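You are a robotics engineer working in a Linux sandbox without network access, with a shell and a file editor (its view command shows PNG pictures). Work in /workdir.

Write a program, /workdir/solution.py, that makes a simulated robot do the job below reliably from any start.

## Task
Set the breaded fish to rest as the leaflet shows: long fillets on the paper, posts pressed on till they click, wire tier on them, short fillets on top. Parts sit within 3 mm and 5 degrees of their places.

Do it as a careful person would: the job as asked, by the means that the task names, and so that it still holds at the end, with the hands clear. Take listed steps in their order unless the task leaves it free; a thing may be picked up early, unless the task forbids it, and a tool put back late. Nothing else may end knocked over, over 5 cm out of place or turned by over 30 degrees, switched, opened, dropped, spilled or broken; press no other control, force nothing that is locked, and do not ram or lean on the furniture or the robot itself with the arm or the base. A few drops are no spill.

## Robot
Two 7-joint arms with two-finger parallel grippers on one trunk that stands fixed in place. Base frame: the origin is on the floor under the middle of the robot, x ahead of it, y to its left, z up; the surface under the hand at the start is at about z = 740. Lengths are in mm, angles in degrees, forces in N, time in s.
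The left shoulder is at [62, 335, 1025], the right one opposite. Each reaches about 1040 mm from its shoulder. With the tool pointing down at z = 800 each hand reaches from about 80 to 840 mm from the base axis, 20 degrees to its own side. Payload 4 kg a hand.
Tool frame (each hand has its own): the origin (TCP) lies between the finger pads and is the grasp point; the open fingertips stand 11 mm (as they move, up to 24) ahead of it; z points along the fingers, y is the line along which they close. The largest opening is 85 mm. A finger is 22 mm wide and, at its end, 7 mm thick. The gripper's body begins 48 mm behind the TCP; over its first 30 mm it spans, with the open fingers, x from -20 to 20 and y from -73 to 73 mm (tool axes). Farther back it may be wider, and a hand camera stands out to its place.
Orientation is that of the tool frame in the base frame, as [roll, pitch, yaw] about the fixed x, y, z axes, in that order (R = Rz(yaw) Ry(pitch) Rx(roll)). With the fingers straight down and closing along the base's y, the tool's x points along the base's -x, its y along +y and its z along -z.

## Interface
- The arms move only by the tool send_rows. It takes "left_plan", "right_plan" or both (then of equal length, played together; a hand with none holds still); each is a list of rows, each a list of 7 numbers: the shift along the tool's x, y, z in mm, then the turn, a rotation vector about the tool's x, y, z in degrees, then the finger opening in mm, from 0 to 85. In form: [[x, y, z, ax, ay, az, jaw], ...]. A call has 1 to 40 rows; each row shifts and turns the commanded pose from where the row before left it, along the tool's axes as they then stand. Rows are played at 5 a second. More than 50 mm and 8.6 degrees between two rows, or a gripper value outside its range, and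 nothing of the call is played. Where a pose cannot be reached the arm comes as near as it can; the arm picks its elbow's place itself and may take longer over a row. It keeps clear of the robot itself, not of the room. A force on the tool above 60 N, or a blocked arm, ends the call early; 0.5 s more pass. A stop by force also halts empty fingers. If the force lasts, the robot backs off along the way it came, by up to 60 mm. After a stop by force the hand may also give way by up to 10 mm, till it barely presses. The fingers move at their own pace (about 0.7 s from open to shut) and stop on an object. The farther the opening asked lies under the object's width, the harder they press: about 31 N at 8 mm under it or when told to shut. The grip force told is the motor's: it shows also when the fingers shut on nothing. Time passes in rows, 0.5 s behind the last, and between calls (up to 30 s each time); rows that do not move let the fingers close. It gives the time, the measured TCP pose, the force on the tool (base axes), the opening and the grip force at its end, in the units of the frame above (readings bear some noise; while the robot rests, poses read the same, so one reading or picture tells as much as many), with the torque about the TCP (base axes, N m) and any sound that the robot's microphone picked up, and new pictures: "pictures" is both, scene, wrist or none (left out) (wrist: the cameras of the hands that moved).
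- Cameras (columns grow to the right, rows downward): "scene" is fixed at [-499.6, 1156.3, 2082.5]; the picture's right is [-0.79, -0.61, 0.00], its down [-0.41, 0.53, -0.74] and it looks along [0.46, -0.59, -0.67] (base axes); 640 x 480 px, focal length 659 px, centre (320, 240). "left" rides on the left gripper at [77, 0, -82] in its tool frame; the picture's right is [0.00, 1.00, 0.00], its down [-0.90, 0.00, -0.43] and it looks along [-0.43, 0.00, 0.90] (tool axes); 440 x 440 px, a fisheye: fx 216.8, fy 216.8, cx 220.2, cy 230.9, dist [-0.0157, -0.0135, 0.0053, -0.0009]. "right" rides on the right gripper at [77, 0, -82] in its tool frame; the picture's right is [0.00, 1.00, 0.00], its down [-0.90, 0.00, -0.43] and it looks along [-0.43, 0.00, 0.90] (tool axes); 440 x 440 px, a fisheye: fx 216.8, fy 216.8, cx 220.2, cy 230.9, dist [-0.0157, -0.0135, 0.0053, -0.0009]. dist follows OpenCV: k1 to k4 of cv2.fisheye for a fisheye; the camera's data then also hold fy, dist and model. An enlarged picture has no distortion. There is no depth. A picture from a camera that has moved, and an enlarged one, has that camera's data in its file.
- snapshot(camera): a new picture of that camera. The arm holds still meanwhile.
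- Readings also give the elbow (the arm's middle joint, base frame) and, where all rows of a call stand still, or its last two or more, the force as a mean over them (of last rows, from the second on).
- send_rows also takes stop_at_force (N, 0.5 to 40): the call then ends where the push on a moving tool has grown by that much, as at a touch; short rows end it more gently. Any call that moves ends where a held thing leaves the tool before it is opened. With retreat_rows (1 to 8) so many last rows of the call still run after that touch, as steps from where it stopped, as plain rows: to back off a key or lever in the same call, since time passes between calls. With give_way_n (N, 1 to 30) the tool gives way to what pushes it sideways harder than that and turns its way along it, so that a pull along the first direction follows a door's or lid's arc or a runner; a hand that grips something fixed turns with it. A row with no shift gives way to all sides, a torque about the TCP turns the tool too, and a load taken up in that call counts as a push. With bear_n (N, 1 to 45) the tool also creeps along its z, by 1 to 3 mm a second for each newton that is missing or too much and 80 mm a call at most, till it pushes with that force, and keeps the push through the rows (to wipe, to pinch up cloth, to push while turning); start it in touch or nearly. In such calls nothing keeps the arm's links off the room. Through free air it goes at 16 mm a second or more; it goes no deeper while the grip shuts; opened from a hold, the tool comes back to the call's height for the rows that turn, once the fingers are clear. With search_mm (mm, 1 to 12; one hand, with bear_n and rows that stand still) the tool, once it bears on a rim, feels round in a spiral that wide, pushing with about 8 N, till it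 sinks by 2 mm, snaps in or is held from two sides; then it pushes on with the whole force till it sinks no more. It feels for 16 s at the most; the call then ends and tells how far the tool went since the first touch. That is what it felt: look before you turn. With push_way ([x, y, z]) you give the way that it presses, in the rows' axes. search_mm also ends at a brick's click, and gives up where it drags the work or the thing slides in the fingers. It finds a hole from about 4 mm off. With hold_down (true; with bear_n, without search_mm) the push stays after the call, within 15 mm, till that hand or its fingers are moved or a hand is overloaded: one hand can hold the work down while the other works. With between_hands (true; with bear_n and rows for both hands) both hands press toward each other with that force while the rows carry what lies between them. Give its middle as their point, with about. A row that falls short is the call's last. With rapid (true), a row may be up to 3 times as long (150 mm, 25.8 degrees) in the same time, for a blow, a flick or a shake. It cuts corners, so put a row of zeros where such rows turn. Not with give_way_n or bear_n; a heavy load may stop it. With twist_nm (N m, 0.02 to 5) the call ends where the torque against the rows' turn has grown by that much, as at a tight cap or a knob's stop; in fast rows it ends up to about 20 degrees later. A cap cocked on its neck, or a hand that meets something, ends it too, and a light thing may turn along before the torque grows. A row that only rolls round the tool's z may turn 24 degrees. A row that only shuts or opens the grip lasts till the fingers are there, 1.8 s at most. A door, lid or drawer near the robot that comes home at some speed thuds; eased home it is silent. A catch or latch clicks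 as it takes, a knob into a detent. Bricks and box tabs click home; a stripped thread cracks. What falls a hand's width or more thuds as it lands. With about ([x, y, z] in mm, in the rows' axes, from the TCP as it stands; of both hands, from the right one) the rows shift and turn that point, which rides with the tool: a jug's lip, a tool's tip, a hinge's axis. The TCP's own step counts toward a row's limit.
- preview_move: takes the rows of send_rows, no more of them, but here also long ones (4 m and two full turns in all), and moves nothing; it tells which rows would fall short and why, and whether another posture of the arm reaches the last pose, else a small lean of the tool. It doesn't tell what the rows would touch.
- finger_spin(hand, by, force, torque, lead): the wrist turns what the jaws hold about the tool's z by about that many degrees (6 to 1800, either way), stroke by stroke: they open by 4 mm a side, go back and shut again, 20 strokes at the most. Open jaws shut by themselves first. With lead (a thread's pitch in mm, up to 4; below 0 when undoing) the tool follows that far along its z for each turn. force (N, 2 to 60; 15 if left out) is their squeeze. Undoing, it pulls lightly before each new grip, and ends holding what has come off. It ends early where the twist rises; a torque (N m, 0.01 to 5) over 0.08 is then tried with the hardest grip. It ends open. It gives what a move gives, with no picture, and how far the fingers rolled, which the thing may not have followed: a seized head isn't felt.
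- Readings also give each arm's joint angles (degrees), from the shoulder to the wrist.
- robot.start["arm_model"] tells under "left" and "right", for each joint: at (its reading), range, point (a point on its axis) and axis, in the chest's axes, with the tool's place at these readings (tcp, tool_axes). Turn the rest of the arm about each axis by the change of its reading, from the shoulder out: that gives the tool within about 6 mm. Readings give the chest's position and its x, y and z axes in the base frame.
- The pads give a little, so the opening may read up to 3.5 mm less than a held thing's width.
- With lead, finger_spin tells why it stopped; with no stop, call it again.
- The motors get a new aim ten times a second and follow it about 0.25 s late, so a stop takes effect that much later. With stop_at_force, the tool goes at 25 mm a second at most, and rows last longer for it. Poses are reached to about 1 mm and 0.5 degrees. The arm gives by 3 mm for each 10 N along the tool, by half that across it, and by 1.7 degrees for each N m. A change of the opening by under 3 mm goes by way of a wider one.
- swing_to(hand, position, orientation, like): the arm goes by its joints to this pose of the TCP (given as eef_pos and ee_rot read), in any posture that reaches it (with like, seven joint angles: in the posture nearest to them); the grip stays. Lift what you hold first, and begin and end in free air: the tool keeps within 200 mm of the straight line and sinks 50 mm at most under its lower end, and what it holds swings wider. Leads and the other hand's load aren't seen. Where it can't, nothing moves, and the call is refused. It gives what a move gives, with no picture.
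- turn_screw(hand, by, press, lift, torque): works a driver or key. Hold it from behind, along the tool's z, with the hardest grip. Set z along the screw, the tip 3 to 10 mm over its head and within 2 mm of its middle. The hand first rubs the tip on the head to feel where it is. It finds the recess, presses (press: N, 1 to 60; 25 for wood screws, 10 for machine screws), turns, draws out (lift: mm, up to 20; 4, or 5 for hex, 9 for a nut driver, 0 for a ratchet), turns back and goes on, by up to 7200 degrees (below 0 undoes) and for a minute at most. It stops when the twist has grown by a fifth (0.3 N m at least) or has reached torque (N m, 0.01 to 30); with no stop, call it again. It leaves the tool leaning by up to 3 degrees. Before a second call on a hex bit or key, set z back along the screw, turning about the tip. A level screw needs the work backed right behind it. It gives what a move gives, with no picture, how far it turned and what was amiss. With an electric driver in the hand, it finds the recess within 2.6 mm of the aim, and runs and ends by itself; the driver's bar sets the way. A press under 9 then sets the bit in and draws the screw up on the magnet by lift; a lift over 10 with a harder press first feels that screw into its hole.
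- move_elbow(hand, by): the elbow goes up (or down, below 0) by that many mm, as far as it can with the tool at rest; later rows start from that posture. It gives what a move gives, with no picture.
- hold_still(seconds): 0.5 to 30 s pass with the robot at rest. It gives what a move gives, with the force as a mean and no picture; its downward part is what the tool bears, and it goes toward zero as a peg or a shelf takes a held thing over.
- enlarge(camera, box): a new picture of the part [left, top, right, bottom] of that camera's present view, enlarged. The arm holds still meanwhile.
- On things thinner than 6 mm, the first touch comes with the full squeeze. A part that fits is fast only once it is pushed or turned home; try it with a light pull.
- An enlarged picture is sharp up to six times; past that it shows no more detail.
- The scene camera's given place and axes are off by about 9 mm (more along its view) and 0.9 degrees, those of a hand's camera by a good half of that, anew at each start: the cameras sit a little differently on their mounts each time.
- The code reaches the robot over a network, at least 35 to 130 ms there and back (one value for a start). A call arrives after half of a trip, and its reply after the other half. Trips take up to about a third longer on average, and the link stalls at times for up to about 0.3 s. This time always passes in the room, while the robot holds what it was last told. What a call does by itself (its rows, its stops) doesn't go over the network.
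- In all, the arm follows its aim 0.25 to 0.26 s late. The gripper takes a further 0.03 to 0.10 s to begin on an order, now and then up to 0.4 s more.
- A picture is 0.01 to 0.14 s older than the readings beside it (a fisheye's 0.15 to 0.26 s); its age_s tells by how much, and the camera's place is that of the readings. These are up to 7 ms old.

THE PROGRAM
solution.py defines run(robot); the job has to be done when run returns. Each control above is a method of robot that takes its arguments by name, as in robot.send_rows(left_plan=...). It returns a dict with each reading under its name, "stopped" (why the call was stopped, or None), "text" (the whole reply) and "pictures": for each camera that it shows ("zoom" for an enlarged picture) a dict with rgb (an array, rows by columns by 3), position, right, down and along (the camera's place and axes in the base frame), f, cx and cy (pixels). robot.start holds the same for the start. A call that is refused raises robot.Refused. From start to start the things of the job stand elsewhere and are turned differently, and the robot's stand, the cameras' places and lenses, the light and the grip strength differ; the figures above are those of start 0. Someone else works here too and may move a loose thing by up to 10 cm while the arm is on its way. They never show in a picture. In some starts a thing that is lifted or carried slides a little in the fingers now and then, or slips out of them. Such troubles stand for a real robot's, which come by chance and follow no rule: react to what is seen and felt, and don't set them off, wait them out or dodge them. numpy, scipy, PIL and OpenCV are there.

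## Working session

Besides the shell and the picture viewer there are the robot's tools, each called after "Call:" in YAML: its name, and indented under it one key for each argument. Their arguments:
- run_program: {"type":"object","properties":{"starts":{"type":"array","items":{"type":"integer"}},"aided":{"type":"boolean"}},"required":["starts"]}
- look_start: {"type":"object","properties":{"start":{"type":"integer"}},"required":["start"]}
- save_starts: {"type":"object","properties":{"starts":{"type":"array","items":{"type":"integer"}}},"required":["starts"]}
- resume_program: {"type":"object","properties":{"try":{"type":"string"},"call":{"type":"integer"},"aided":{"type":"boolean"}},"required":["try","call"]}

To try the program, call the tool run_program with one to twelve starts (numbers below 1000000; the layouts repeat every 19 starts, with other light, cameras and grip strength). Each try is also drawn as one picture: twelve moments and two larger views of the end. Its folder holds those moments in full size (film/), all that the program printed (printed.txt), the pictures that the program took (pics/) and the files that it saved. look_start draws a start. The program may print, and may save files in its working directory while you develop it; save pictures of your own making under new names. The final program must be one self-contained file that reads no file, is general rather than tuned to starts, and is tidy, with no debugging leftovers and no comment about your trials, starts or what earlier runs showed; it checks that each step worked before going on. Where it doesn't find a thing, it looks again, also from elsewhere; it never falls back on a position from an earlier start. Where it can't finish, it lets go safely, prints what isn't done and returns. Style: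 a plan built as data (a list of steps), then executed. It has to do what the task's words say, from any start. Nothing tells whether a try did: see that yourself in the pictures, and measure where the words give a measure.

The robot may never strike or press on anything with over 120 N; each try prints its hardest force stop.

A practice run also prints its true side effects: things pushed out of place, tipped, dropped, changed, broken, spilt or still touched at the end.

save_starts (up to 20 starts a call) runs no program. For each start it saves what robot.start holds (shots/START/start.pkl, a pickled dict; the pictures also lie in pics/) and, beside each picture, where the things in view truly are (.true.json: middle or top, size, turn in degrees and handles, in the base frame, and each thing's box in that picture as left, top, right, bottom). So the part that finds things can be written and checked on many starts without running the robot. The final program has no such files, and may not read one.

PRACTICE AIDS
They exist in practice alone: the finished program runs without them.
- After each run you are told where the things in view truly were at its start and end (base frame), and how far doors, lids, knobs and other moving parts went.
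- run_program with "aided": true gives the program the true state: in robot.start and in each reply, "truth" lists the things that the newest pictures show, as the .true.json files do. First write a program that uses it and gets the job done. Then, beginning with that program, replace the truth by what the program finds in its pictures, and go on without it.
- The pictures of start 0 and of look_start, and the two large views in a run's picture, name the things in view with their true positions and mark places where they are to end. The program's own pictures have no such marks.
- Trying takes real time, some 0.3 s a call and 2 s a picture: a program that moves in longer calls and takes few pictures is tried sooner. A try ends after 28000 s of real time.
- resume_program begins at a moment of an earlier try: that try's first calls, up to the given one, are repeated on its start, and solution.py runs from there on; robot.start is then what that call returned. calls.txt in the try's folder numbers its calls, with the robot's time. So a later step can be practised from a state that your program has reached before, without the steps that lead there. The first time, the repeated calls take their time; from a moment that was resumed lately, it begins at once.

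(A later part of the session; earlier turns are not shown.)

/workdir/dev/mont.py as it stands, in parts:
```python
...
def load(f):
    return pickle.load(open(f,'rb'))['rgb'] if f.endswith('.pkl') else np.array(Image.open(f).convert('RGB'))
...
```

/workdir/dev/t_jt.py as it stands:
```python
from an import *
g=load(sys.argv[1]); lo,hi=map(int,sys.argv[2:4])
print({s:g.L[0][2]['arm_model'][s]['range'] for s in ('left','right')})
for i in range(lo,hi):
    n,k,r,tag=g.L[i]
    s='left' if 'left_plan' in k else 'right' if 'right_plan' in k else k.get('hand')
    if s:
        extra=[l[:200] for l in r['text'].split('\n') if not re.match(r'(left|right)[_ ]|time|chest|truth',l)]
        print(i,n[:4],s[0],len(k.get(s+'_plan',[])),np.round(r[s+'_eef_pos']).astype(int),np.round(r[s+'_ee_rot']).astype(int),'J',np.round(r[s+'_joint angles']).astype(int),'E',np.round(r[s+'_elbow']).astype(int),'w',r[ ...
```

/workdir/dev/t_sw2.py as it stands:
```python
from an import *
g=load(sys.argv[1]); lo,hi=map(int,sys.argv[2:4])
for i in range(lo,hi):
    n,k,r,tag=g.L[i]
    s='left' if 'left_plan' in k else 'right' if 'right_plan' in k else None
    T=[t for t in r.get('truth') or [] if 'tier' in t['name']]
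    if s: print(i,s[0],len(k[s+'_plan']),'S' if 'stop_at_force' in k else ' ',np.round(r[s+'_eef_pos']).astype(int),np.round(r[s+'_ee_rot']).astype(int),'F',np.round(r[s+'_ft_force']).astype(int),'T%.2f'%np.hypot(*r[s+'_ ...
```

```bash
cd /workdir/dev; export OMP_NUM_THREADS=1 OPENBLAS_NUM_THREADS=1; cat > t_flip.py <<'E'
import glob,pickle,sys,numpy as np
for f in sorted(glob.glob('/workdir/runs/%s/log.pkl'%sys.argv[1])):
    L=pickle.load(open(f,'rb')); out=[]
    for s in ('left','right'):
        J=np.array([x[2][s+'_joint angles'] for x in L if s+'_joint angles' in x[2]])
        J=J[8:]
        if len(J): out.append(f"{s[0]} j6min {J[:,5].min():4.0f} j6max {J[:,5].max():4.0f} j5 {np.abs(J[:,4]).max():4.0f} j3 {np.abs(J[:,2]).max():4.0f} j7 {np.abs(J[:,6]).max():4.0f} j2min {J[:,1].min():4.0f}")
    print(f.split('/')[-2].ljust(14),' | '.join(out))
E
timeout 550 python3 -u t_flip.py '0[12][0-9]*' | tail -90
```

```text
010_start51    l j6min   54 j6max   67 j5   17 j3   18 j7   51 j2min   -4 | r j6min   53 j6max   84 j5   35 j3   45 j7  116 j2min   -4
011_start51    l j6min   18 j6max  102 j5   74 j3  107 j7   84 j2min  -63 | r j6min   39 j6max   86 j5   36 j3  151 j7  131 j2min  -34
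012_start51    l j6min   18 j6max   83 j5   27 j3   33 j7   98 j2min   11 | r j6min   42 j6max   82 j5   34 j3   41 j7  129 j2min   11
013_start57    l j6min   53 j6max   70 j5   31 j3   62 j7  135 j2min   13 | r j6min   54 j6max   63 j5   24 j3   63 j7  134 j2min   13
013_start58    l j6min   53 j6max   68 j5   27 j3   62 j7  135 j2min   13 | r j6min   54 j6max   69 j5   28 j3   26 j7  134 j2min   14
013_start59    l j6min   53 j6max   73 j5   37 j3   69 j7  133 j2min   14 | r j6min   54 j6max   60 j5   17 j3   50 j7  130 j2min   14
013_start65    l j6min   53 j6max   70 j5   28 j3   64 j7  136 j2min   12 | r j6min   54 j6max   62 j5   21 j3   57 j7  132 j2min   14
013_start74    l j6min   53 j6max   70 j5   32 j3   70 j7  138 j2min   12 | r j6min   54 j6max   60 j5   13 j3   44 j7  133 j2min   14
014_start51    l j6min   18 j6max   93 j5   38 j3   69 j7  130 j2min   13 | r j6min   22 j6max  107 j5   80 j3   40 j7  146 j2min   13
014_start57    l j6min   27 j6max   85 j5   54 j3   68 j7  147 j2min  -14 | r j6min   20 j6max  104 j5   70 j3   77 j7  151 j2min   11
014_start58    l j6min   33 j6max  108 j5   63 j3   63 j7  148 j2min   13 | r j6min    0 j6max   97 j5   64 j3   76 j7  144 j2min   10
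014_start65    l j6min   27 j6max  102 j5   54 j3   75 j7  138 j2min   13 | r j6min   17 j6max   98 j5   67 j3   74 j7  145 j2min   10
015_start58    l j6min   31 j6max   93 j5   43 j3   43 j7  152 j2min   12 | r j6min   10 j6max  103 j5   98 j3   50 j7  151 j2min    6
015_start65    l j6min   27 j6max  103 j5   44 j3   42 j7  149 j2min   13 | r j6min   25 j6max   98 j5   66 j3   38 j7  142 j2min    6
015_start71    l j6min   15 j6max  100 j5   96 j3   49 j7  150 j2min   12 | r j6min   18 j6max  114 j5   71 j3   57 j7  149 j2min    7
015_start74    l j6min   38 j6max   99 j5   40 j3   44 j7  143 j2min   12 | r j6min   20 j6max  102 j5   61 j3   48 j7  150 j2min    6
015_start79    l j6min   26 j6max   98 j5   44 j3   39 j7  139 j2min   12 | r j6min   23 j6max  100 j5   93 j3   42 j7  143 j2min    4
015_start80    l j6min   18 j6max  102 j5   66 j3   45 j7  150 j2min   12 | r j6min   25 j6max   99 j5   89 j3   48 j7  138 j2min    7
015_start82    l j6min   22 j6max   90 j5   31 j3   42 j7  148 j2min   11 | r j6min   22 j6max  100 j5   54 j3   43 j7  143 j2min    6
015_start91    l j6min   12 j6max  105 j5   94 j3   43 j7  150 j2min   12 | r j6min   11 j6max   98 j5   84 j3   46 j7  148 j2min   -2
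016_start100   l j6min   19 j6max  111 j5   48 j3  167 j7  166 j2min  -53 | r j6min   18 j6max  100 j5   92 j3   59 j7  151 j2min    7
016_start102   l j6min   26 j6max  100 j5   32 j3   46 j7  151 j2min   12 | r j6min   20 j6max  106 j5   54 j3   50 j7  149 j2min    6
016_start103   l j6min   22 j6max  107 j5   47 j3   47 j7  147 j2min   12 | r j6min   22 j6max  100 j5   52 j3   35 j7  144 j2min    6
016_start104   l j6min   28 j6max   99 j5   61 j3   44 j7  148 j2min   11 | r j6min   41 j6max   86 j5   31 j3   59 j7  138 j2min    6
016_start105   l j6min   24 j6max   87 j5   49 j3   44 j7  153 j2min   12 | r j6min   20 j6max  104 j5   52 j3   50 j7  152 j2min    6
016_start106   l j6min   26 j6max  103 j5   58 j3   46 j7  146 j2min   12 | r j6min   26 j6max  105 j5   44 j3   42 j7  154 j2min    6
016_start108   l j6min   18 j6max   88 j5   52 j3   46 j7  148 j2min    9 | r j6min   24 j6max  105 j5   81 j3   54 j7  152 j2min    2
016_start111   l j6min   20 j6max   91 j5   33 j3   44 j7  150 j2min   12 | r j6min   20 j6max  100 j5   51 j3   41 j7  145 j2min    5
016_start112   l j6min   39 j6max   99 j5   33 j3   44 j7  155 j2min   12 | r j6min   20 j6max   97 j5   60 j3   57 j7  143 j2min    7
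016_start113   l j6min   14 j6max  102 j5   94 j3   55 j7  149 j2min   12 | r j6min   14 j6max  100 j5   79 j3   56 j7  149 j2min    7
016_start95    l j6min   25 j6max   92 j5   31 j3   44 j7  148 j2min  -14 | r j6min   15 j6max  102 j5   62 j3   49 j7  148 j2min   -6
016_start96    l j6min   28 j6max  109 j5   44 j3   50 j7  141 j2min   11 | r j6min   16 j6max  100 j5   95 j3   50 j7  146 j2min    5
017_start104   l j6min   33 j6max   97 j5   44 j3   60 j7  155 j2min   11 | r j6min   15 j6max   84 j5   66 j3   54 j7  146 j2min    6
017_start114   l j6min   26 j6max   93 j5   30 j3   47 j7  152 j2min  -12 | r j6min   28 j6max   96 j5   46 j3   49 j7  143 j2min    6
017_start116   l j6min   11 j6max   97 j5   96 j3   57 j7  152 j2min   11 | r j6min   24 j6max  103 j5   61 j3   58 j7  152 j2min    6
017_start118   l j6min   22 j6max  101 j5   60 j3   44 j7  148 j2min   11 | r j6min   18 j6max  102 j5   68 j3   49 j7  150 j2min    6
017_start119   l j6min   23 j6max   82 j5   39 j3   58 j7  153 j2min   10 | r j6min   20 j6max  101 j5   91 j3   67 j7  155 j2min    9
017_start122   l j6min   27 j6max   93 j5   32 j3   45 j7  145 j2min   11 | r j6min   23 j6max  100 j5   38 j3   43 j7  143 j2min    6
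017_start127   l j6min   26 j6max   93 j5   37 j3   44 j7  148 j2min    8 | r j6min   30 j6max  106 j5   66 j3   58 j7  150 j2min    6
017_start129   l j6min   19 j6max   97 j5   93 j3   43 j7  146 j2min   11 | r j6min   19 j6max   90 j5   62 j3   48 j7  148 j2min    6
019_start116   l j6min   24 j6max   94 j5   37 j3   45 j7  143 j2min    6 | r j6min   31 j6max  103 j5   66 j3   58 j7  149 j2min    6
019_start127   l j6min   19 j6max   92 j5   30 j3   41 j7  150 j2min   -1 | r j6min   22 j6max  107 j5   98 j3   60 j7  150 j2min    2
019_start220   l j6min   32 j6max  100 j5   38 j3   43 j7  143 j2min    7 | r j6min   24 j6max  106 j5   53 j3   55 j7  147 j2min    7
019_start221   l j6min   53 j6max   67 j5   26 j3   42 j7  141 j2min   12 | r j6min   54 j6max   76 j5   16 j3   40 j7  132 j2min    5
019_start222   l j6min   18 j6max  102 j5   50 j3   46 j7  145 j2min   12 | r j6min   22 j6max  101 j5   80 j3   53 j7  146 j2min    2
019_start223   l j6min   19 j6max  101 j5   95 j3   55 j7  147 j2min   12 | r j6min   19 j6max  114 j5   72 j3   50 j7  150 j2min    5
019_start224   l j6min   21 j6max   96 j5   62 j3   44 j7  150 j2min    6 | r j6min   17 j6max   96 j5   56 j3   49 j7  152 j2min    6
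019_start225   l j6min   18 j6max  104 j5   42 j3   47 j7  148 j2min   11 | r j6min   19 j6max   99 j5   61 j3   48 j7  160 j2min    5
019_start226   l j6min   30 j6max   99 j5   41 j3   43 j7  156 j2min    7 | r j6min   12 j6max   97 j5   57 j3   51 j7  146 j2min    6
019_start227   l j6min   25 j6max   93 j5   37 j3   45 j7  140 j2min    7 | r j6min   13 j6max  106 j5   72 j3   58 j7  146 j2min    7
020_start221   l j6min   22 j6max  107 j5   53 j3   46 j7  143 j2min   12 | r j6min   16 j6max   99 j5   47 j3   37 j7  161 j2min    6
020_start224   l j6min   11 j6max  105 j5   93 j3   52 j7  152 j2min   12 | r j6min   13 j6max   97 j5   89 j3   52 j7  146 j2min    7
020_start230   l j6min   28 j6max  103 j5   57 j3   46 j7  145 j2min    6 | r j6min   33 j6max   96 j5   51 j3   53 j7  142 j2min    6
020_start231   l j6min    7 j6max   98 j5   91 j3   47 j7  155 j2min    6 | r j6min   26 j6max   89 j5   58 j3   49 j7  142 j2min    6
020_start232   l j6min   26 j6max  101 j5   44 j3   46 j7  152 j2min   12 | r j6min   19 j6max   99 j5   88 j3   53 j7  147 j2min    5
020_start233   l j6min   16 j6max   90 j5   32 j3   50 j7  147 j2min    2 | r j6min   20 j6max  102 j5   46 j3   66 j7  142 j2min    8
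020_start234   l j6min   20 j6max   91 j5   35 j3   48 j7  140 j2min   12 | r j6min   12 j6max  102 j5   75 j3   50 j7  153 j2min    6
020_start91    l j6min   10 j6max   95 j5   45 j3   43 j7  150 j2min   12 | r j6min   12 j6max   97 j5   88 j3   51 j7  149 j2min    6
022_start221   l j6min   22 j6max   90 j5   33 j3   42 j7  148 j2min   12 | r j6min    9 j6max   99 j5   90 j3   41 j7  161 j2min    4
022_start230   l j6min   25 j6max   93 j5   95 j3   42 j7  150 j2min   10 | r j6min   23 j6max  106 j5   57 j3   53 j7  152 j2min    6
022_start231   l j6min   21 j6max  104 j5   63 j3   40 j7  146 j2min   10 | r j6min   23 j6max  107 j5   58 j3   56 j7  144 j2min    6
022_start234   l j6min   22 j6max  104 j5   72 j3   81 j7  147 j2min   11 | r j6min   12 j6max  104 j5   94 j3   47 j7  150 j2min    3
022_start240   l j6min  -83 j6max   96 j5  176 j3   88 j7  176 j2min    7 | r j6min   30 j6max   96 j5   45 j3   43 j7  149 j2min    5
022_start241   l j6min   18 j6max   88 j5   39 j3   40 j7  151 j2min   12 | r j6min   25 j6max  106 j5   80 j3   63 j7  149 j2min  -18
022_start242   l j6min   10 j6max  101 j5   94 j3   55 j7  147 j2min   12 | r j6min -112 j6max  104 j5  176 j3  114 j7  176 j2min    8
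022_start91    l j6min   13 j6max  106 j5   94 j3   51 j7  146 j2min   12 | r j6min   23 j6max   90 j5   45 j3   54 j7  145 j2min    5
```

```bash
cd /workdir/dev; export OMP_NUM_THREADS=1 OPENBLAS_NUM_THREADS=1; timeout 500 python3 -u show.py 022_start240 notes 195 420 | cut -c1-230
```

```text
197  side_views ['right'] -> 
197  check_stand err [-0.1 -0.4  0.5] 0.0 calls (197, 197) q 0.79 0.87 0.62
197  lay_fillet ['long fillet', 0] -> True
197  lay_fillet ['long fillet', 1] -> True
197  lay_fillet ['long fillet', 2] -> True
197  lay_fillet ['long fillet', 3] -> True
197  check_fillets ['long fillet'] -> True
197  make_room [] -> True
197  choose post at [473. 319. 748.] left jaw 48.0 lean 0 cost 3.2 
200  watch post moved [ 0.  -0.2  0. ] 0.0 err [0.4 0.2 0. ]  q 0.74
202  watch post moved [-0.3  0.1  0. ] 0.0 err [0.  0.3 0. ]  q 0.80 0.76 0.76
207 t442 take [] -> True
209  see_load post load [-0.1  0.4 49.2] err [-0.3 -0.3 -0.5]  q 0.81 0.79
209  check_stand err [-0.1 -0.4  0.5] 0.0 calls (209, 209) q 0.81 0.79
215 t458 push_home [] -> True
218 t462 let_go [0] -> 
218 t462 press_post [0] -> True
218 t462 choose post at [652. 371. 740.] left jaw 48.0 lean 0 cost 1.9 
220  watch post moved [ 0.  -0.1  0. ] 0.0 err [-0.2  0.3  0. ]  q 0.72
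222  watch post moved [-0.4 -0.   0. ] 0.0 err [-0.6  0.3  0. ]  q 0.78 0.74 0.74
227 t477 take [] -> True
228 t481 press_post [1] -> raised Trouble('the left arm was stopped: stopped in row 15 (left hand): the held thing left the tool; the commanded pose is now the measured one')
228 t481 recover [] -> 
262  take_stock [('pa', 468, 71), ('le', 692, 223), ('tr', 460, -249), ('lo', 553, 97), ('lo', 497, 80), ('lo', 440, 64), ('lo', 382, 46), ('po', 626, 33), ('ti', 464, 556), ('sh', 348, -376), ('sh', 391, -123), ('sh', 371, -216),
306  take_stock [('pa', 468, 71), ('le', 692, 222), ('tr', 460, -249), ('lo', 553, 97), ('lo', 497, 80), ('lo', 440, 64), ('lo', 382, 46), ('po', 626, 33), ('ti', 464, 557), ('sh', 391, -122), ('sh', 349, -375), ('sh', 371, -216),
306  find_parts [] -> True
306  choose post at [597. 302. 757.] left jaw 36.0 lean 55 cost -75.8 
312  side_views ['left'] -> 
317  watch post moved [ 1.3 -0.1 -2. ] 0.0 err [ 1.  -0.9  0.6]  tilt 90/86 q 0.70
319  watch post moved [-0.9  0.2  2.3] 0.0 err [0.7 1.3 1.7]  tilt 90/86 q 0.77 0.68
322 t726 take [] -> raised Lost('the fingers came down on something')
322 t726 press_post [1] -> raised Lost('the fingers came down on something')
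324 t729 recover [] -> 
360  take_stock [('pa', 468, 71), ('le', 692, 223), ('tr', 460, -249), ('lo', 553, 97), ('lo', 497, 80), ('lo', 440, 64), ('lo', 382, 46), ('po', 626, 33), ('ti', 464, 556), ('sh', 348, -375), ('sh', 371, -216), ('sh', 391, -122),
398  take_stock [('pa', 468, 71), ('le', 692, 223), ('tr', 460, -249), ('lo', 553, 97), ('lo', 497, 80), ('lo', 440, 64), ('lo', 382, 46), ('po', 626, 33), ('ti', 464, 557), ('sh', 391, -122), ('sh', 348, -374), ('sh', 371, -216),
398  find_parts [] -> True
398  choose post at [598. 302. 757.] left jaw 36.0 lean 55 cost -79.5 
408  side_views ['left'] -> 
410  watch post moved [ 1.1  0.2 -1.5] 0.0 err [ 0.9 -1.1 -1.4]  tilt 90/90 q 0.73
412  watch post moved [-1.1 -0.   0.2] 0.0 err [ 0.9 -0.9 -0.3]  tilt 90/90 q 0.79 0.67
417 t965 take [] -> True
419  see_load post load [-24.7   0.5  39.4] err [ 0.9 -0.7 -0.2]  q 0.82 0.00
```

View /workdir/runs/022_start240/film.png

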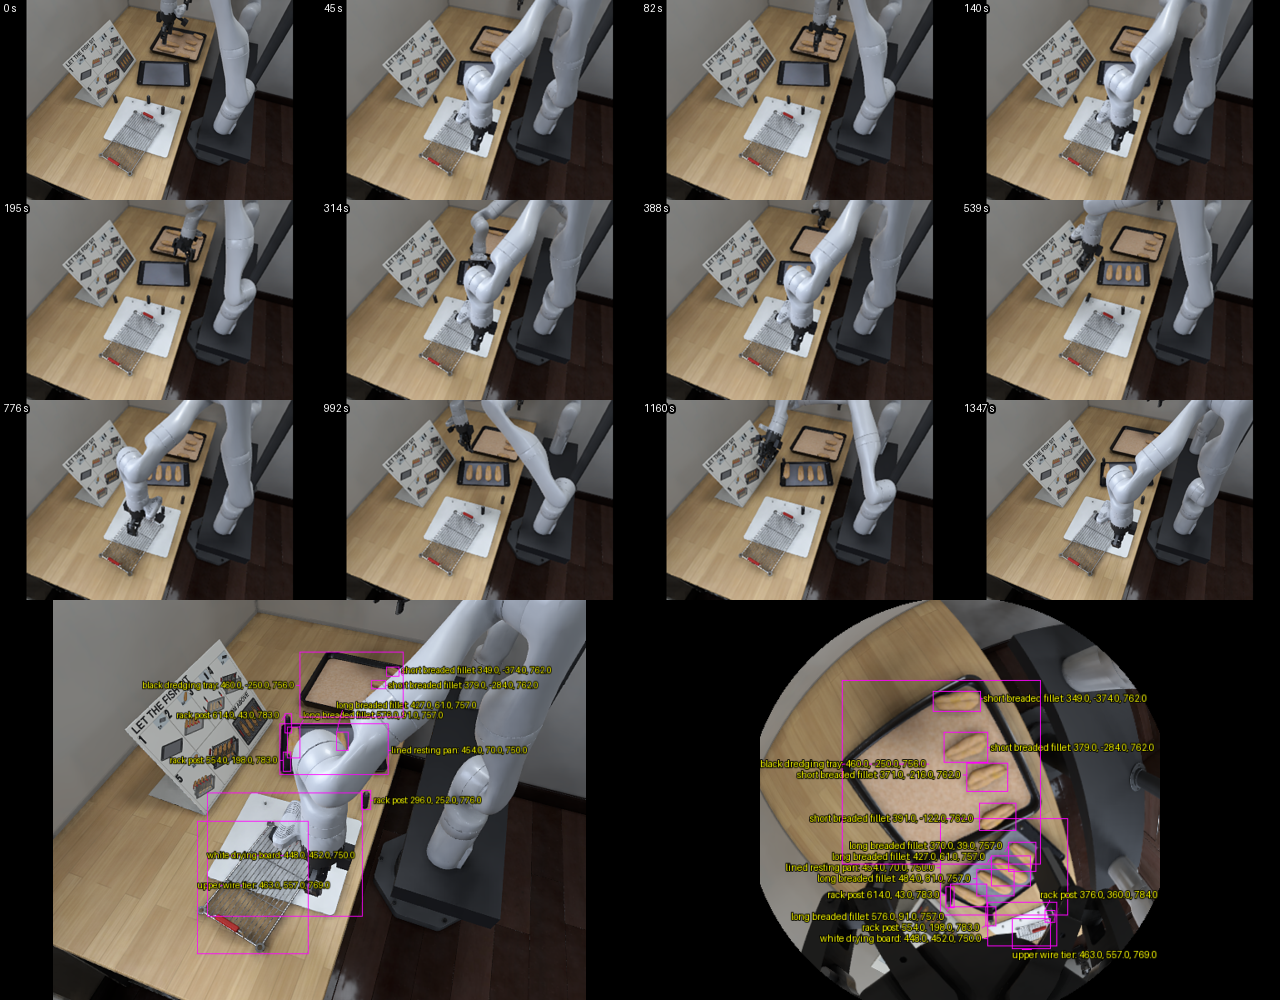

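```bash
cd /workdir/dev; export OMP_NUM_THREADS=1 OPENBLAS_NUM_THREADS=1; timeout 500 python3 -u show.py 022_start240 notes 417 520 | cut -c1-200;  timeout 500 python3 -u t_jt.py 022_start240 410 480 | cut -c1-330
```

```text
417 t965 take [] -> True
419  see_load post load [-24.7   0.5  39.4] err [ 0.9 -0.7 -0.2]  q 0.82 0.00
423  side_views ['left'] -> 
435  views_round ['left', 4] -> 
435  check_stand err [-0.2 -0.4  0.5] -0.0 calls (419, 435) q 0.77
454 t1046 push_home [] -> True
{'left': [[-175.0, 175.0], [-126.0, 126.0], [-175.0, 175.0], [2.0, 145.0], [-175.0, 175.0], [-117.0, 117.0], [-175.0, 175.0]], 'right': [[-175.0, 175.0], [-126.0, 126.0], [-175.0, 175.0], [2.0, 145.0], [-175.0, 175.0], [-117.0, 117.0], [-175.0, 175.0]]}
411 send l 6 [593 342 824] [-180   35   98] J [-31  51 -19  85 -24  55 -64] E [ 338  508 1288] w 36.4
413 send l 4 [593 343 815] [-180   35   98] J [-31  52 -19  85 -24  54 -64] E [ 338  509 1282] w 36.4
414 send l 3 [591 343 807] [180  35  97] J [-32  53 -20  86 -24  53 -62] E [ 343  512 1278] w 36.4
415 send l 8 [591 343 776] [180  35  97] J [-32  56 -19  86 -24  50 -60] E [ 354  516 1260] w 36.4
416 send l 1 [591 344 776] [180  35  97] J [-32  56 -19  86 -24  50 -60] E [ 354  516 1260] w 19.1
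417 send l 7 [591 345 800] [180  35  97] J [-32  54 -19  85 -24  52 -62] E [ 346  514 1275] w 19.1
418 send l 34 [484  77 886] [-180  -55   76] J [  59   59   12   66   31   93 -136] E [ 253   21 1239] w 19.1
420 send l 14 [431  20 906] [-180  -35   57] J [  61   41    3   84   31   74 -129] E [ 201   90 1343] w 19.1
422 send l 26 [410 183 941] [-180   15  117] J [  16   11    3  118  -18   43 -118] E [ 137  314 1439] w 19.1
424 send l 11 [405 218 930] [180  12  87] J [  8  15   0 114 -16  51 -85] E [ 168  320 1434] w 19.1
426 send l 19 [570  70 932] [180  12  -3] J [ 18  51 -16  50   7  90 -28] E [ 372  234 1289] w 19.1
428 send l 13 [485 -19 932] [-180   12  -78] J [ 31  48 -27  60  25  87  22] E [ 331  174 1306] w 19.1
429 move l 0 [485 -19 932] [180  12 -78] J [ 33  47 -22  60  22  86  24] E [ 320  164 1308] w 19.1
430 send l 6 [464 -31 931] [-180   12  -93] J [ 35  45 -25  65  25  83  33] E [ 308  164 1323] w 19.1
432 send l 5 [462 -11 938] [-180    5 -111] J [ 26  40 -32  76  26  73  51] E [ 302  218 1350] w 19.1
433 move l 0 [462 -11 938] [-180    5 -111] J [44 36  1 77  4 69 67] E [ 240  163 1366] w 19.1
434 send l 21 [490  69 956] [-180  -22  177] J [ 17  48 -20  57   4  96 149] E [ 355  245 1306] w 19.1
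436 send l 40 [460 159 943] [-180  -40  -43] J [ -6  11 -17 134 -88  18 116] E [ 138  345 1436] w 19.1
437 send l 10 [457 161 932] [-180  -45   -2] J [  96   25   71  142 -176   10  143] E [  52  144 1403] w 19.1
438 move l 0 [457 162 932] [-180  -45   -2] J [  96   25   71  142 -176   10  143] E [  50  148 1404] w 19.1
439 send l 1 [457 161 932] [180 -46   2] J [  99   29   73  140 -176    8  137] E [  38  125 1390] w 19.1
440 move l 0 [457 162 932] [180 -46   2] J [  99   29   73  140 -176    8  137] E [  40  123 1392] w 19.1
441 send l 1 [457 161 930] [180 -46   6] J [ 101   32   74  139 -176    5  131] E [  26  104 1375] w 19.1
442 move l 0 [457 161 930] [-180  -46    6] J [ 101   32   74  139 -176    5  131] E [  26  104 1375] w 19.1
443 send l 1 [456 161 928] [-180  -47   10] J [ 103   36   76  137 -176    1  125] E [  13   81 1362] w 19.1
444 move l 0 [456 161 928] [-180  -47   10] J [ 103   36   76  137 -176    1  125] E [  16   79 1360] w 19.1
445 send l 1 [456 160 928] [-180  -47   14] J [ 102   36   72  135 -128   -5   72] E [  14   81 1358] w 19.1
446 move l 0 [456 161 927] [-180  -47   14] J [ 77  22  32 134 -95 -30  39] E [  99  176 1415] w 19.1
447 send l 10 [459 156 915] [-180  -52   54] J [  72   40   25  105 -140  -61   48] E [ 148   71 1342] w 19.1
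448 move l 0 [459 156 916] [-180  -52   54] J [  69   39   20  105 -138  -63   46] E [ 164   81 1350] w 19.1
449 send l 19 [575 174 822] [180 -55  77] J [  51   65   21   69 -150  -77   50] E [ 302   37 1205] w 19.1
450 send l 3 [572 174 816] [180 -55  77] J [  52   65   21   70 -150  -76   50] E [ 302   35 1198] w 19.1
451 send l 3 [573 175 811] [180 -55  77] J [  51   66   21   70 -149  -76   49] E [ 302   36 1199] w 19.1
452 send l 3 [572 174 808] [180 -55  77] J [  51   66   20   70 -149  -76   49] E [ 305   36 1192] w 19.1
453 send l 7 [573 174 790] [180 -55  77] J [  52   68   21   69 -150  -74   49] E [ 307   27 1186] w 19.1 stopped in row 7 (left hand): the force on the tool changed by as much as was asked; the commanded pose now lies on the row's line, as far along as the tool got
454 send l 4 [573 173 789] [179 -56  78] J [  52   68   21   68 -150  -75   48] E [ 306   26 1179] w 19.1 heard: snap
455 send l 1 [573 173 789] [180 -56  77] J [  52   68   21   68 -150  -75   48] E [ 308   29 1177] w 40.6
456 send l 10 [572 174 783] [152 -50 112] J [  53   69   25   69 -154  -73   28] E [ 300   18 1170] w 40.6
457 move l 0 [573 174 782] [152 -50 112] J [  43   68    3   68 -135  -81   18] E [ 349   69 1183] w 40.6
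458 send l 40 [578 175 801] [ 127   19 -180] J [  52   67   22   68 -150  -75  -64] E [ 306   32 1184] w 41.4
459 send l 3 [580 176 803] [ 129   25 -175] J [  52   67   23   69 -151  -75  -70] E [ 302   26 1187] w 41.4
460 move l 0 [579 176 803] [ 128   25 -175] J [  50   67   18   68 -146  -77  -72] E [ 317   38 1189] w 41.4
461 send l 12 [583 179 812] [ 142   44 -152] J [  52   67   24   69 -151  -75  -96] E [ 305   31 1189] w 40.7
462 move l 0 [583 179 812] [ 142   44 -152] J [  49   66   16   68 -145  -77 -100] E [ 317   43 1194] w 40.5
463 send l 16 [584 190 829] [-174   57  -96] J [  52   66   24   69 -150  -76 -131] E [ 304   32 1197] w 39.0
464 move l 0 [584 190 829] [-174   57  -96] J [  49   65   19   69 -146  -78 -134] E [ 311   44 1202] w 39.5
465 send l 14 [572 172 812] [-140   41  -51] J [  54   66   25   69 -153  -75 -165] E [ 295   25 1190] w 42.5
466 move l 0 [572 172 811] [-139   41  -51] J [  51   66   19   69 -148  -77 -168] E [ 308   36 1198] w 42.5
467 send l 10 [573 173 814] [-129   25  -32] J [  62   71   44   70 -170  -72 -176] E [ 256  -17 1161] w 40.7
468 move l 0 [573 173 814] [-129   25  -32] J [  62   71   44   70 -170  -72 -176] E [ 256  -17 1161] w 40.7
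469 send l 9 [578 177 822] [-128   21  -29] J [  63   72   49   69 -175  -72 -176] E [ 252  -24 1148] w 40.7
470 move l 0 [578 176 822] [-128   21  -29] J [  63   72   49   69 -175  -72 -176] E [ 249  -21 1152] w 40.7
471 send l 8 [583 180 830] [-128   20  -28] J [  62   71   49   69 -175  -72 -176] E [ 253  -16 1156] w 40.7
472 move l 0 [583 180 830] [-128   20  -28] J [  62   71   49   69 -175  -72 -176] E [ 253  -16 1156] w 40.7
473 send l 8 [588 185 838] [-129   20  -27] J [  61   70   49   68 -175  -73 -175] E [ 262  -13 1165] w 40.7
474 move l 0 [588 184 838] [-129   20  -27] J [  61   70   49   68 -175  -73 -175] E [ 262  -13 1165] w 40.7
475 send l 7 [592 188 845] [-129   19  -26] J [  60   69   50   68 -175  -73 -176] E [ 263  -10 1168] w 40.7
476 move l 0 [592 188 845] [-129   19  -26] J [  60   69   50   68 -175  -73 -176] E [ 263  -10 1168] w 40.7
477 send l 7 [597 192 852] [-129   18  -26] J [  59   69   50   67 -175  -73 -176] E [ 266   -1 1173] w 40.7
478 move l 0 [597 191 852] [-129   18  -26] J [  59   69   50   67 -175  -73 -176] E [ 266   -1 1173] w 40.7
479 send l 7 [601 194 858] [-129   18  -25] J [  59   68   50   67 -175  -74 -176] E [ 272   -2 1175] w 40.7
```

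```bash
cd /workdir/dev; export OMP_NUM_THREADS=1 OPENBLAS_NUM_THREADS=1; timeout 500 python3 -u show.py 022_start240 calls 316 325 | cut -c1-330; timeout 500 python3 -u show.py 022_start240 calls 226 229 | cut -c1-330; cat t_pic.py
```

```text
316 send l 5 {} [594.2, 339.8, 875.3] [-179.7, 31.3, 96.7] F [-0.6, 0.2, -0.1] w 36.2
317 snapshot left
318 send l 6 {} [592.6, 336.2, 818.7] [-179.7, 31.3, 96.7] F [0.4, 1.3, -0.1] w 36.2
319 snapshot left
320 send l 4 {} [592.9, 338.5, 808.5] [179.7, 33.1, 97.2] F [-0.5, 0.4, -0.1] w 36.2
321 send l 4 {} [592.6, 339.0, 798.9] [179.9, 34.5, 97.4] F [-0.1, 0.1, -0.8] w 36.2
322 send l 8 {'stop_at_force': 5.0} [593.1, 338.9, 772.9] [-180.0, 34.4, 97.4] F [-0.8, 0.3, 1.0] w 36.2 stopped in row 8 (left hand): the force on the tool changed by as much as was asked; the commanded pose now lies on the row's line, as far along as the tool got
323 send l 1 {} [593.1, 338.8, 772.9] [179.9, 34.4, 97.4] F [0.0, 1.3, 0.2] w 36.2
324 send l 9 {} [592.8, 338.1, 870.9] [179.9, 34.4, 97.4] F [0.7, -0.5, -0.1] w 36.2
325 send l 30 {} [310.3, 592.4, 939.5] [179.7, 0.2, 0.0] F [-0.4, 0.2, -0.1] w 36.2
226 send l 1 {} [650.6, 371.0, 787.9] [179.9, 0.0, -59.8] F [0.3, -0.2, 0.4] w 18.8
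227 send l 7 {} [651.7, 371.2, 812.5] [179.9, 0.0, -59.8] F [-0.9, 0.2, -0.9] w 18.8
228 send l 21 {} [543.9, 187.6, 888.3] [179.9, -0.1, -68.6] F [0.3, -2.1, -0.2] w 2.4 heard: thud stopped in row 15 (left hand): the held thing left the tool; the commanded pose is now the measured one
229 send l 16 {} [307.5, 593.5, 938.2] [-179.7, -0.1, 0.4] F [0.0, -0.9, 0.1] w 2.4
from show import *
g=load(sys.argv[1]); ims=[]
for c in map(int,sys.argv[2:]):
    n=[n for n in g.notes if n['things'] and n['calls'][1]>=c]; n=min(n,key=lambda n:n['calls'][1])
    ims.append(draw(g.by[c],scene_of(n).things,1.5,1.3))
while len(ims)%3: ims.append(ims[0]*0)
cv2.imwrite('/workdir/my/a.png',np.vstack([np.hstack(ims[i:i+3]) for i in range(0,len(ims),3)])[...,::-1])
```

```bash
cd /workdir/dev; export OMP_NUM_THREADS=1 OPENBLAS_NUM_THREADS=1; timeout 500 python3 -u show.py 022_start91 notes 335 700 | grep -v 'lay_fillet\|side_views' | cut -c1-200; timeout 500 python3 -u t_sw2.py 022_start91 395 470
```

```text
335  watch tier moved [-0.4  0.3  0. ] 0.0 err [ 0.1 -0.1  0.5] -0.1 q 0.87 0.79
340 t716 take [] -> True
383  see_load tier load [  0.2 138.2  43.9] err [ 0.1 -0.9  1.9] -0.6 tilt 1/1 q 0.70
386 t792 seat_tier [] -> raised Trouble('the tier may have touched the long fillets')
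410 t830 let_go [] -> 
412 t833 recover [] -> 
420  check_stand err [0.  0.1 0.5] 0.4 calls (420, 420) q 0.81 0.86 0.57
420  check_fillets ['long fillet'] -> True
420  seat_tier [] -> False
420  choose tier at [616. 580. 750.] left jaw 40.0 lean 0 cost -7.0 
424  watch tier moved [-0.  -0.6  0. ] 0.2 err [ 0.1 -1.3  2.9] 0.1 q 0.75
426  watch tier moved [-0.5 -0.1  0. ] 0.0 err [-0.4 -1.4  2.9] 0.1 q 0.86 0.79
431 t864 take [] -> True
458  see_load tier load [  0.6 138.   40.2] err [ 0.6 -0.4  1.6] 0.4 tilt 1/0 q 0.70
463  see_load tier load [  5.2 141.1  34.3] err [-1.  -4.6  7.8] 2.2 tilt 0/3 q 0.89
469 t927 let_go [0] -> 
481  seat_tier [] -> False
481  choose tier at [591. 155. 811.] right jaw 40.0 lean 0 cost -9.9 
483  watch tier moved [ 0.1 -0.1 -0. ] -0.2 err [-0.1  0.3  0.7] 0.1 tilt 3/3 q 0.78
485  watch tier moved [-0.1 -0.4  0. ] 0.0 err [-0.3 -0.2  0.7] 0.1 tilt 3/3 q 0.84 0.82
491 t965 take [] -> True
512  see_load tier load [   1.4 -139.1   43.5] err [ 0.2 -0.9 -0.6] -0.2 tilt 1/1 q 0.76
517  see_load tier load [   1.3 -140.6   35.8] err [ 0.8 -0.4  7.8] 0.4 tilt 1/3 q 0.87
523 t1014 let_go [0] -> 
534  seat_tier [] -> False
534  choose tier at [595. 157. 811.] right jaw 40.0 lean 0 cost -10.0 
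537  watch tier moved [-0.   0.1 -0. ] -0.1 err [ 0.   0.  -0.6] 0.2 tilt 3/3 q 0.76
539  watch tier moved [-0.   1.1  0. ] 0.2 err [-0.   1.1 -0.6] 0.4 tilt 3/3 q 0.86 0.82
544 t1055 take [] -> True
552  see_load tier load [  -0.6 -139.1   41.3] err [ 0.3  0.6 -0.1] 0.4 tilt 1/1 q 0.75
557  see_load tier load [  -3.2 -139.1   38.8] err [-0.5  2.3  3.5] 1.4 tilt 0/1 q 0.88
563 t1088 let_go [0] -> 
572  seat_tier [] -> False
572  choose tier at [595. 157. 803.] right jaw 40.0 lean 0 cost -10.0 
575  watch tier moved [ 0.1 -0.7  0. ] -0.1 err [-0.1  0.9 -0.1] -0.3 tilt 7/4 q 0.75
577  watch tier moved [-0.3  1.1  0. ] 0.2 err [-0.4  2.  -0.1] -0.1 tilt 7/4 q 0.86 0.81
582 t1127 take [] -> True
590  see_load tier load [   0.8 -139.    39.9] err [0.2 1.5 0.3] -0.2 tilt 6/1 q 0.74
595  see_load tier load [  -2.5 -137.5   41.6] err [-0.3  5.2 -1.1] 1.7 tilt 6/1 q 0.88
601 t1160 let_go [0] -> 
612  seat_tier [] -> False
612  choose tier at [599. 159. 793.] right jaw 40.0 lean 0 cost -10.0 
615  watch tier moved [ 0.  -0.2 -0. ] 0.3 err [0.1 1.6 2.3] -0.0 tilt 11/9 q 0.70
617  watch tier moved [ 0.  -2.4  0. ] -0.8 err [ 0.2 -0.7  2.4] -0.9 tilt 11/9 q 0.85 0.75
622 t1201 take [] -> True
631  see_load tier load [  -0.8 -138.8   47.2] err [ 0.   1.  -0.1] 0.2 tilt 6/1 q 0.73
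636  see_load tier load [  -5.1 -137.2   46. ] err [-0.8  5.8  1.6] 2.5 tilt 6/1 q 0.87
642 t1236 let_go [0] -> 
651  seat_tier [] -> False
651  choose tier at [585. 156. 785.] right jaw 40.0 lean 0 cost -9.9 
654  watch tier moved [-0.2  0.   0. ] -1.3 err [-0.1 -1.9  0.6] 1.9 tilt 22/1 q 0.64
656  watch tier moved [ -0.6 -10.3  -0. ] -3.6 err [  0.  -12.2   0.6] -1.7 tilt 22/1 q 0.80
656  take [] -> False
656  seat_tier [] -> False
656  choose tier at [595. 155. 785.] right jaw 40.0 lean 0 cost -9.6 
658  watch tier moved [-0.6 15.8  0. ] 1.3 err [-0.4  3.7  0.6] -0.5 tilt 22/1 q 0.81
658  take [] -> False
658  seat_tier [] -> False
658  choose tier at [579. 156. 785.] right jaw 40.0 lean 0 cost -9.7 
660  watch tier moved [0.2 1.9 0. ] -0.0 err [-0.2  5.6  0.6] -0.5 tilt 22/1 q 0.50
662  watch tier moved [ 0.  -4.6  0. ] -1.5 err [-0.2  1.   0.6] -2.0 tilt 22/1 q 0.79 0.64
667 t1291 take [] -> True
679  see_load tier load [   2.  -138.2   42.2] err [0.2 7.2 2.1] -0.5 tilt 22/0 q 0.52
684  see_load tier load [  -0.9 -137.8   39.4] err [-1.2 10.   5.3] 1.2 tilt 22/0 q 0.87
690 t1330 let_go [0] -> 
699  seat_tier [] -> raised Lost('a tier is not where it was')
699  recover [] -> 
395 l 2 S [528 485 900] [178   0  33] F [ 1  1 -2] T0.32 w 13.1 ([604.0, 367.0, 880.0], 2) 
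396 l 2 S [520 508 900] [178   0  38] F [ 0 -1 -2] T0.33 w 13.1 ([606.0, 397.0, 880.0], 2) 
397 l 2 S [514 534 900] [178   0  42] F [ 0  1 -3] T0.41 w 13.1 ([607.0, 429.0, 880.0], 1) 
398 l 2 S [507 559 901] [177   0  46] F [ 0  0 -2] T0.36 w 13.1 ([608.0, 462.0, 882.0], 1) 
399 l 2 S [502 581 901] [178   0  51] F [ 0  0 -3] T0.36 w 13.1 ([610.0, 492.0, 881.0], 1) 
400 l 2 S [497 603 900] [178   0  55] F [-1  0 -4] T0.38 w 13.1 ([612.0, 523.0, 880.0], 1) 
401 l 2 S [493 626 900] [177   0  60] F [ 0  0 -3] T0.34 w 13.1 ([614.0, 555.0, 881.0], 1) 
402 l 2 S [490 642 899] [178   0  63] F [ 0  0 -3] T0.36 w 13.1 ([615.0, 578.0, 880.0], 1) 
403 l 2 S [490 642 876] [178   0  63] F [ 0  0 -2] T0.35 w 13.1 ([615.0, 578.0, 857.0], 1) 
404 l 2 S [490 642 848] [178   0  63] F [ 0  0 -3] T0.37 w 13.1 ([614.0, 579.0, 828.0], 1) 
405 l 2 S [490 643 817] [178   0  63] F [ 0  0 -2] T0.35 w 13.1 ([615.0, 580.0, 797.0], 1) 
406 l 2 S [491 642 810] [178   0  63] F [-1  1 -3] T0.40 w 13.1 ([616.0, 579.0, 790.0], 1) 
407 l 1 S [491 643 810] [178   0  63] F [ 0  0 -2] T0.39 w 13.1 ([616.0, 579.0, 790.0], 1) 
408 l 14 S [491 643 788] [177   0  63] F [ 0  0 -2] T0.21 w 13.1 ([616.0, 579.0, 770.0], 1) the force on the tool changed 
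409 l 1   [491 642 788] [178   0  63] F [-1  0  0] T0.05 w 34.5 ([616.0, 579.0, 769.0], 0) 
410 l 8   [492 643 839] [178   0  63] F [0 1 0] T0.02 w 34.5 ([616.0, 579.0, 769.0], 0) 
411 l 1   [492 643 839] [178   0  63] F [0 0 0] T0.02 w 34.5 ([616.0, 579.0, 769.0], 0) 
412 l 6   [491 642 872] [178   0  63] F [1 0 0] T0.05 w 34.5 ([616.0, 579.0, 769.0], 0) 
413 l 12   [586 210 864] [180  -9  71] F [0 0 0] T0.05 w 85.4 ([616.0, 579.0, 769.0], 0) 
415 l 5   [598 156 861] [-180  -10   72] F [0 1 0] T0.03 w 85.4 ([616.0, 579.0, 769.0], 0) 
417 l 6   [582 105 866] [180 -33  72] F [-1  0  0] T0.03 w 85.4 ([616.0, 579.0, 769.0], 0) 
419 l 9   [564  55 872] [180 -55  72] F [0 1 0] T0.04 w 85.4 ([616.0, 579.0, 769.0], 0) 
421 l 3   [554 152 876] [-179  -46   70] F [0 0 0] T0.03 w 39.9 ([616.0, 579.0, 769.0], 0) 
423 l 16   [492 642 898] [180   0  63] F [0 0 0] T0.01 w 39.9 ([616.0, 579.0, 769.0], 0) 
425 l 6   [491 645 836] [180   0  63] F [0 0 0] T0.02 w 39.9 ([616.0, 579.0, 769.0], 0) 
427 l 4   [491 643 823] [180   0  63] F [0 0 0] T0.01 w 39.9 ([616.0, 579.0, 769.0], 0) 
428 l 3   [491 642 816] [180   0  63] F [0 0 0] T0.04 w 39.9 ([616.0, 579.0, 769.0], 0) 
429 l 9 S [492 642 783] [180   0  63] F [0 0 0] T0.02 w 39.9 ([616.0, 579.0, 769.0], 0) 
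430 l 1   [492 642 783] [180   0  63] F [ 1 -1  0] T0.17 w 12.2 ([617.0, 579.0, 769.0], 0) 
431 l 7   [492 641 808] [-180    0   63] F [ 0  0 -3] T0.39 w 12.7 ([617.0, 579.0, 790.0], 2) 
432 l 2 S [492 643 831] [-180    0   63] F [ 0  1 -3] T0.36 w 12.7 ([616.0, 580.0, 813.0], 2) 
433 l 2 S [492 643 860] [-180    0   63] F [-1  0 -4] T0.38 w 12.7 ([617.0, 580.0, 843.0], 2) 
434 l 2 S [492 642 891] [-180    0   63] F [ 0  0 -3] T0.36 w 12.7 ([616.0, 580.0, 873.0], 2) 
435 l 2 S [491 643 914] [-180    0   63] F [ 0  1 -2] T0.34 w 12.7 ([616.0, 581.0, 895.0], 2) 
436 l 2 S [493 626 912] [180   0  60] F [ 0  0 -3] T0.38 w 12.7 ([614.0, 556.0, 895.0], 2) 
437 l 2 S [497 603 911] [179   0  55] F [ 0  0 -2] T0.38 w 12.7 ([612.0, 524.0, 895.0], 1) 
438 l 2 S [503 581 910] [179   0  51] F [ 0  0 -2] T0.36 w 12.7 ([612.0, 494.0, 893.0], 1) 
439 l 2 S [509 557 908] [179   0  46] F [ 0  0 -3] T0.39 w 12.7 ([610.0, 460.0, 893.0], 1) 
440 l 2 S [514 534 907] [179   0  42] F [-1  1 -3] T0.33 w 12.7 ([608.0, 430.0, 892.0], 1) 
441 l 2 S [520 509 907] [178   0  37] F [ 1  0 -3] T0.38 w 12.7 ([605.0, 398.0, 892.0], 1) 
442 l 2 S [528 484 905] [178   0  33] F [ 1  0 -3] T0.38 w 12.7 ([604.0, 367.0, 890.0], 0) 
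443 l 2 S [536 458 905] [178   0  28] F [ 1 -1 -2] T0.38 w 12.7 ([603.0, 335.0, 891.0], 0) 
444 l 2 S [544 431 904] [178   0  24] F [ 1  0 -3] T0.34 w 12.7 ([601.0, 304.0, 890.0], 0) 
445 l 2 S [553 404 903] [178   0  19] F [ 0  1 -2] T0.42 w 12.7 ([599.0, 273.0, 889.0], 0) 
446 l 2 S [562 375 903] [177   0  15] F [ 1 -1 -2] T0.39 w 12.7 ([598.0, 239.0, 890.0], 1) 
447 l 2 S [571 347 901] [177   0  10] F [ 0  0 -2] T0.36 w 12.7 ([596.0, 209.0, 889.0], 1) 
448 l 2 S [580 317 900] [177   0   6] F [-1  0 -1] T0.36 w 12.7 ([594.0, 178.0, 887.0], 1) 
449 l 2 S [587 295 898] [177   0   2] F [ 0 -1 -3] T0.40 w 12.7 ([594.0, 155.0, 886.0], 1) 
450 l 2 S [587 296 889] [177   0   2] F [ 0  0 -2] T0.35 w 12.7 ([593.0, 155.0, 877.0], 1) 
451 l 1 S [587 295 889] [177   0   2] F [ 0  1 -2] T0.36 w 12.7 ([593.0, 155.0, 877.0], 1) 
452 r 21   [ 601   14 1016] [-180  -10   93] F [ 0  0 -1] T0.02 w 85.2 ([593.0, 155.0, 877.0], 1) 
454 r 8   [ 603  -66 1026] [180 -41  93] F [-1  0  1] T0.04 w 85.2 ([593.0, 155.0, 877.0], 1) 
456 r 7   [ 606 -105 1030] [-180  -55   93] F [0 1 0] T0.05 w 85.2 ([593.0, 155.0, 876.0], 1) 
459 r 37   [ 384 -470  940] [-180    0    0] F [-1  0  0] T0.02 w 85.2 ([593.0, 155.0, 876.0], 0) 
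460 l 2 S [587 294 872] [177   0   2] F [ 0 -1 -3] T0.37 w 13.2 ([594.0, 154.0, 859.0], 0) 
461 l 1 S [588 294 872] [177   0   2] F [ 0  0 -3] T0.39 w 13.2 ([594.0, 154.0, 859.0], 0) 
464 l 3   [588 295 869] [179   0   1] F [-1  0 -3] T0.37 w 13.2 ([592.0, 155.0, 852.0], 2) 
465 l 3   [587 295 864] [180   0   1] F [ 0  0 -3] T0.38 w 13.2 ([590.0, 156.0, 845.0], 2) 
466 l 3   [588 296 861] [180   0   1] F [ 0  0 -2] T0.21 w 12.7 ([591.0, 156.0, 844.0], 2) 
467 l 8 S [587 296 838] [179   0   1] F [ 0  0 -1] T0.16 w 12.7 ([591.0, 156.0, 832.0], 3) the force on the tool changed 
468 l 1   [588 295 838] [180   0   1] F [0 0 0] T0.04 w 34.2 ([591.0, 156.0, 832.0], 3) 
469 l 8   [587 293 888] [180   0   1] F [ 0  0 -1] T0.03 w 34.2 ([591.0, 156.0, 832.0], 3) 
```

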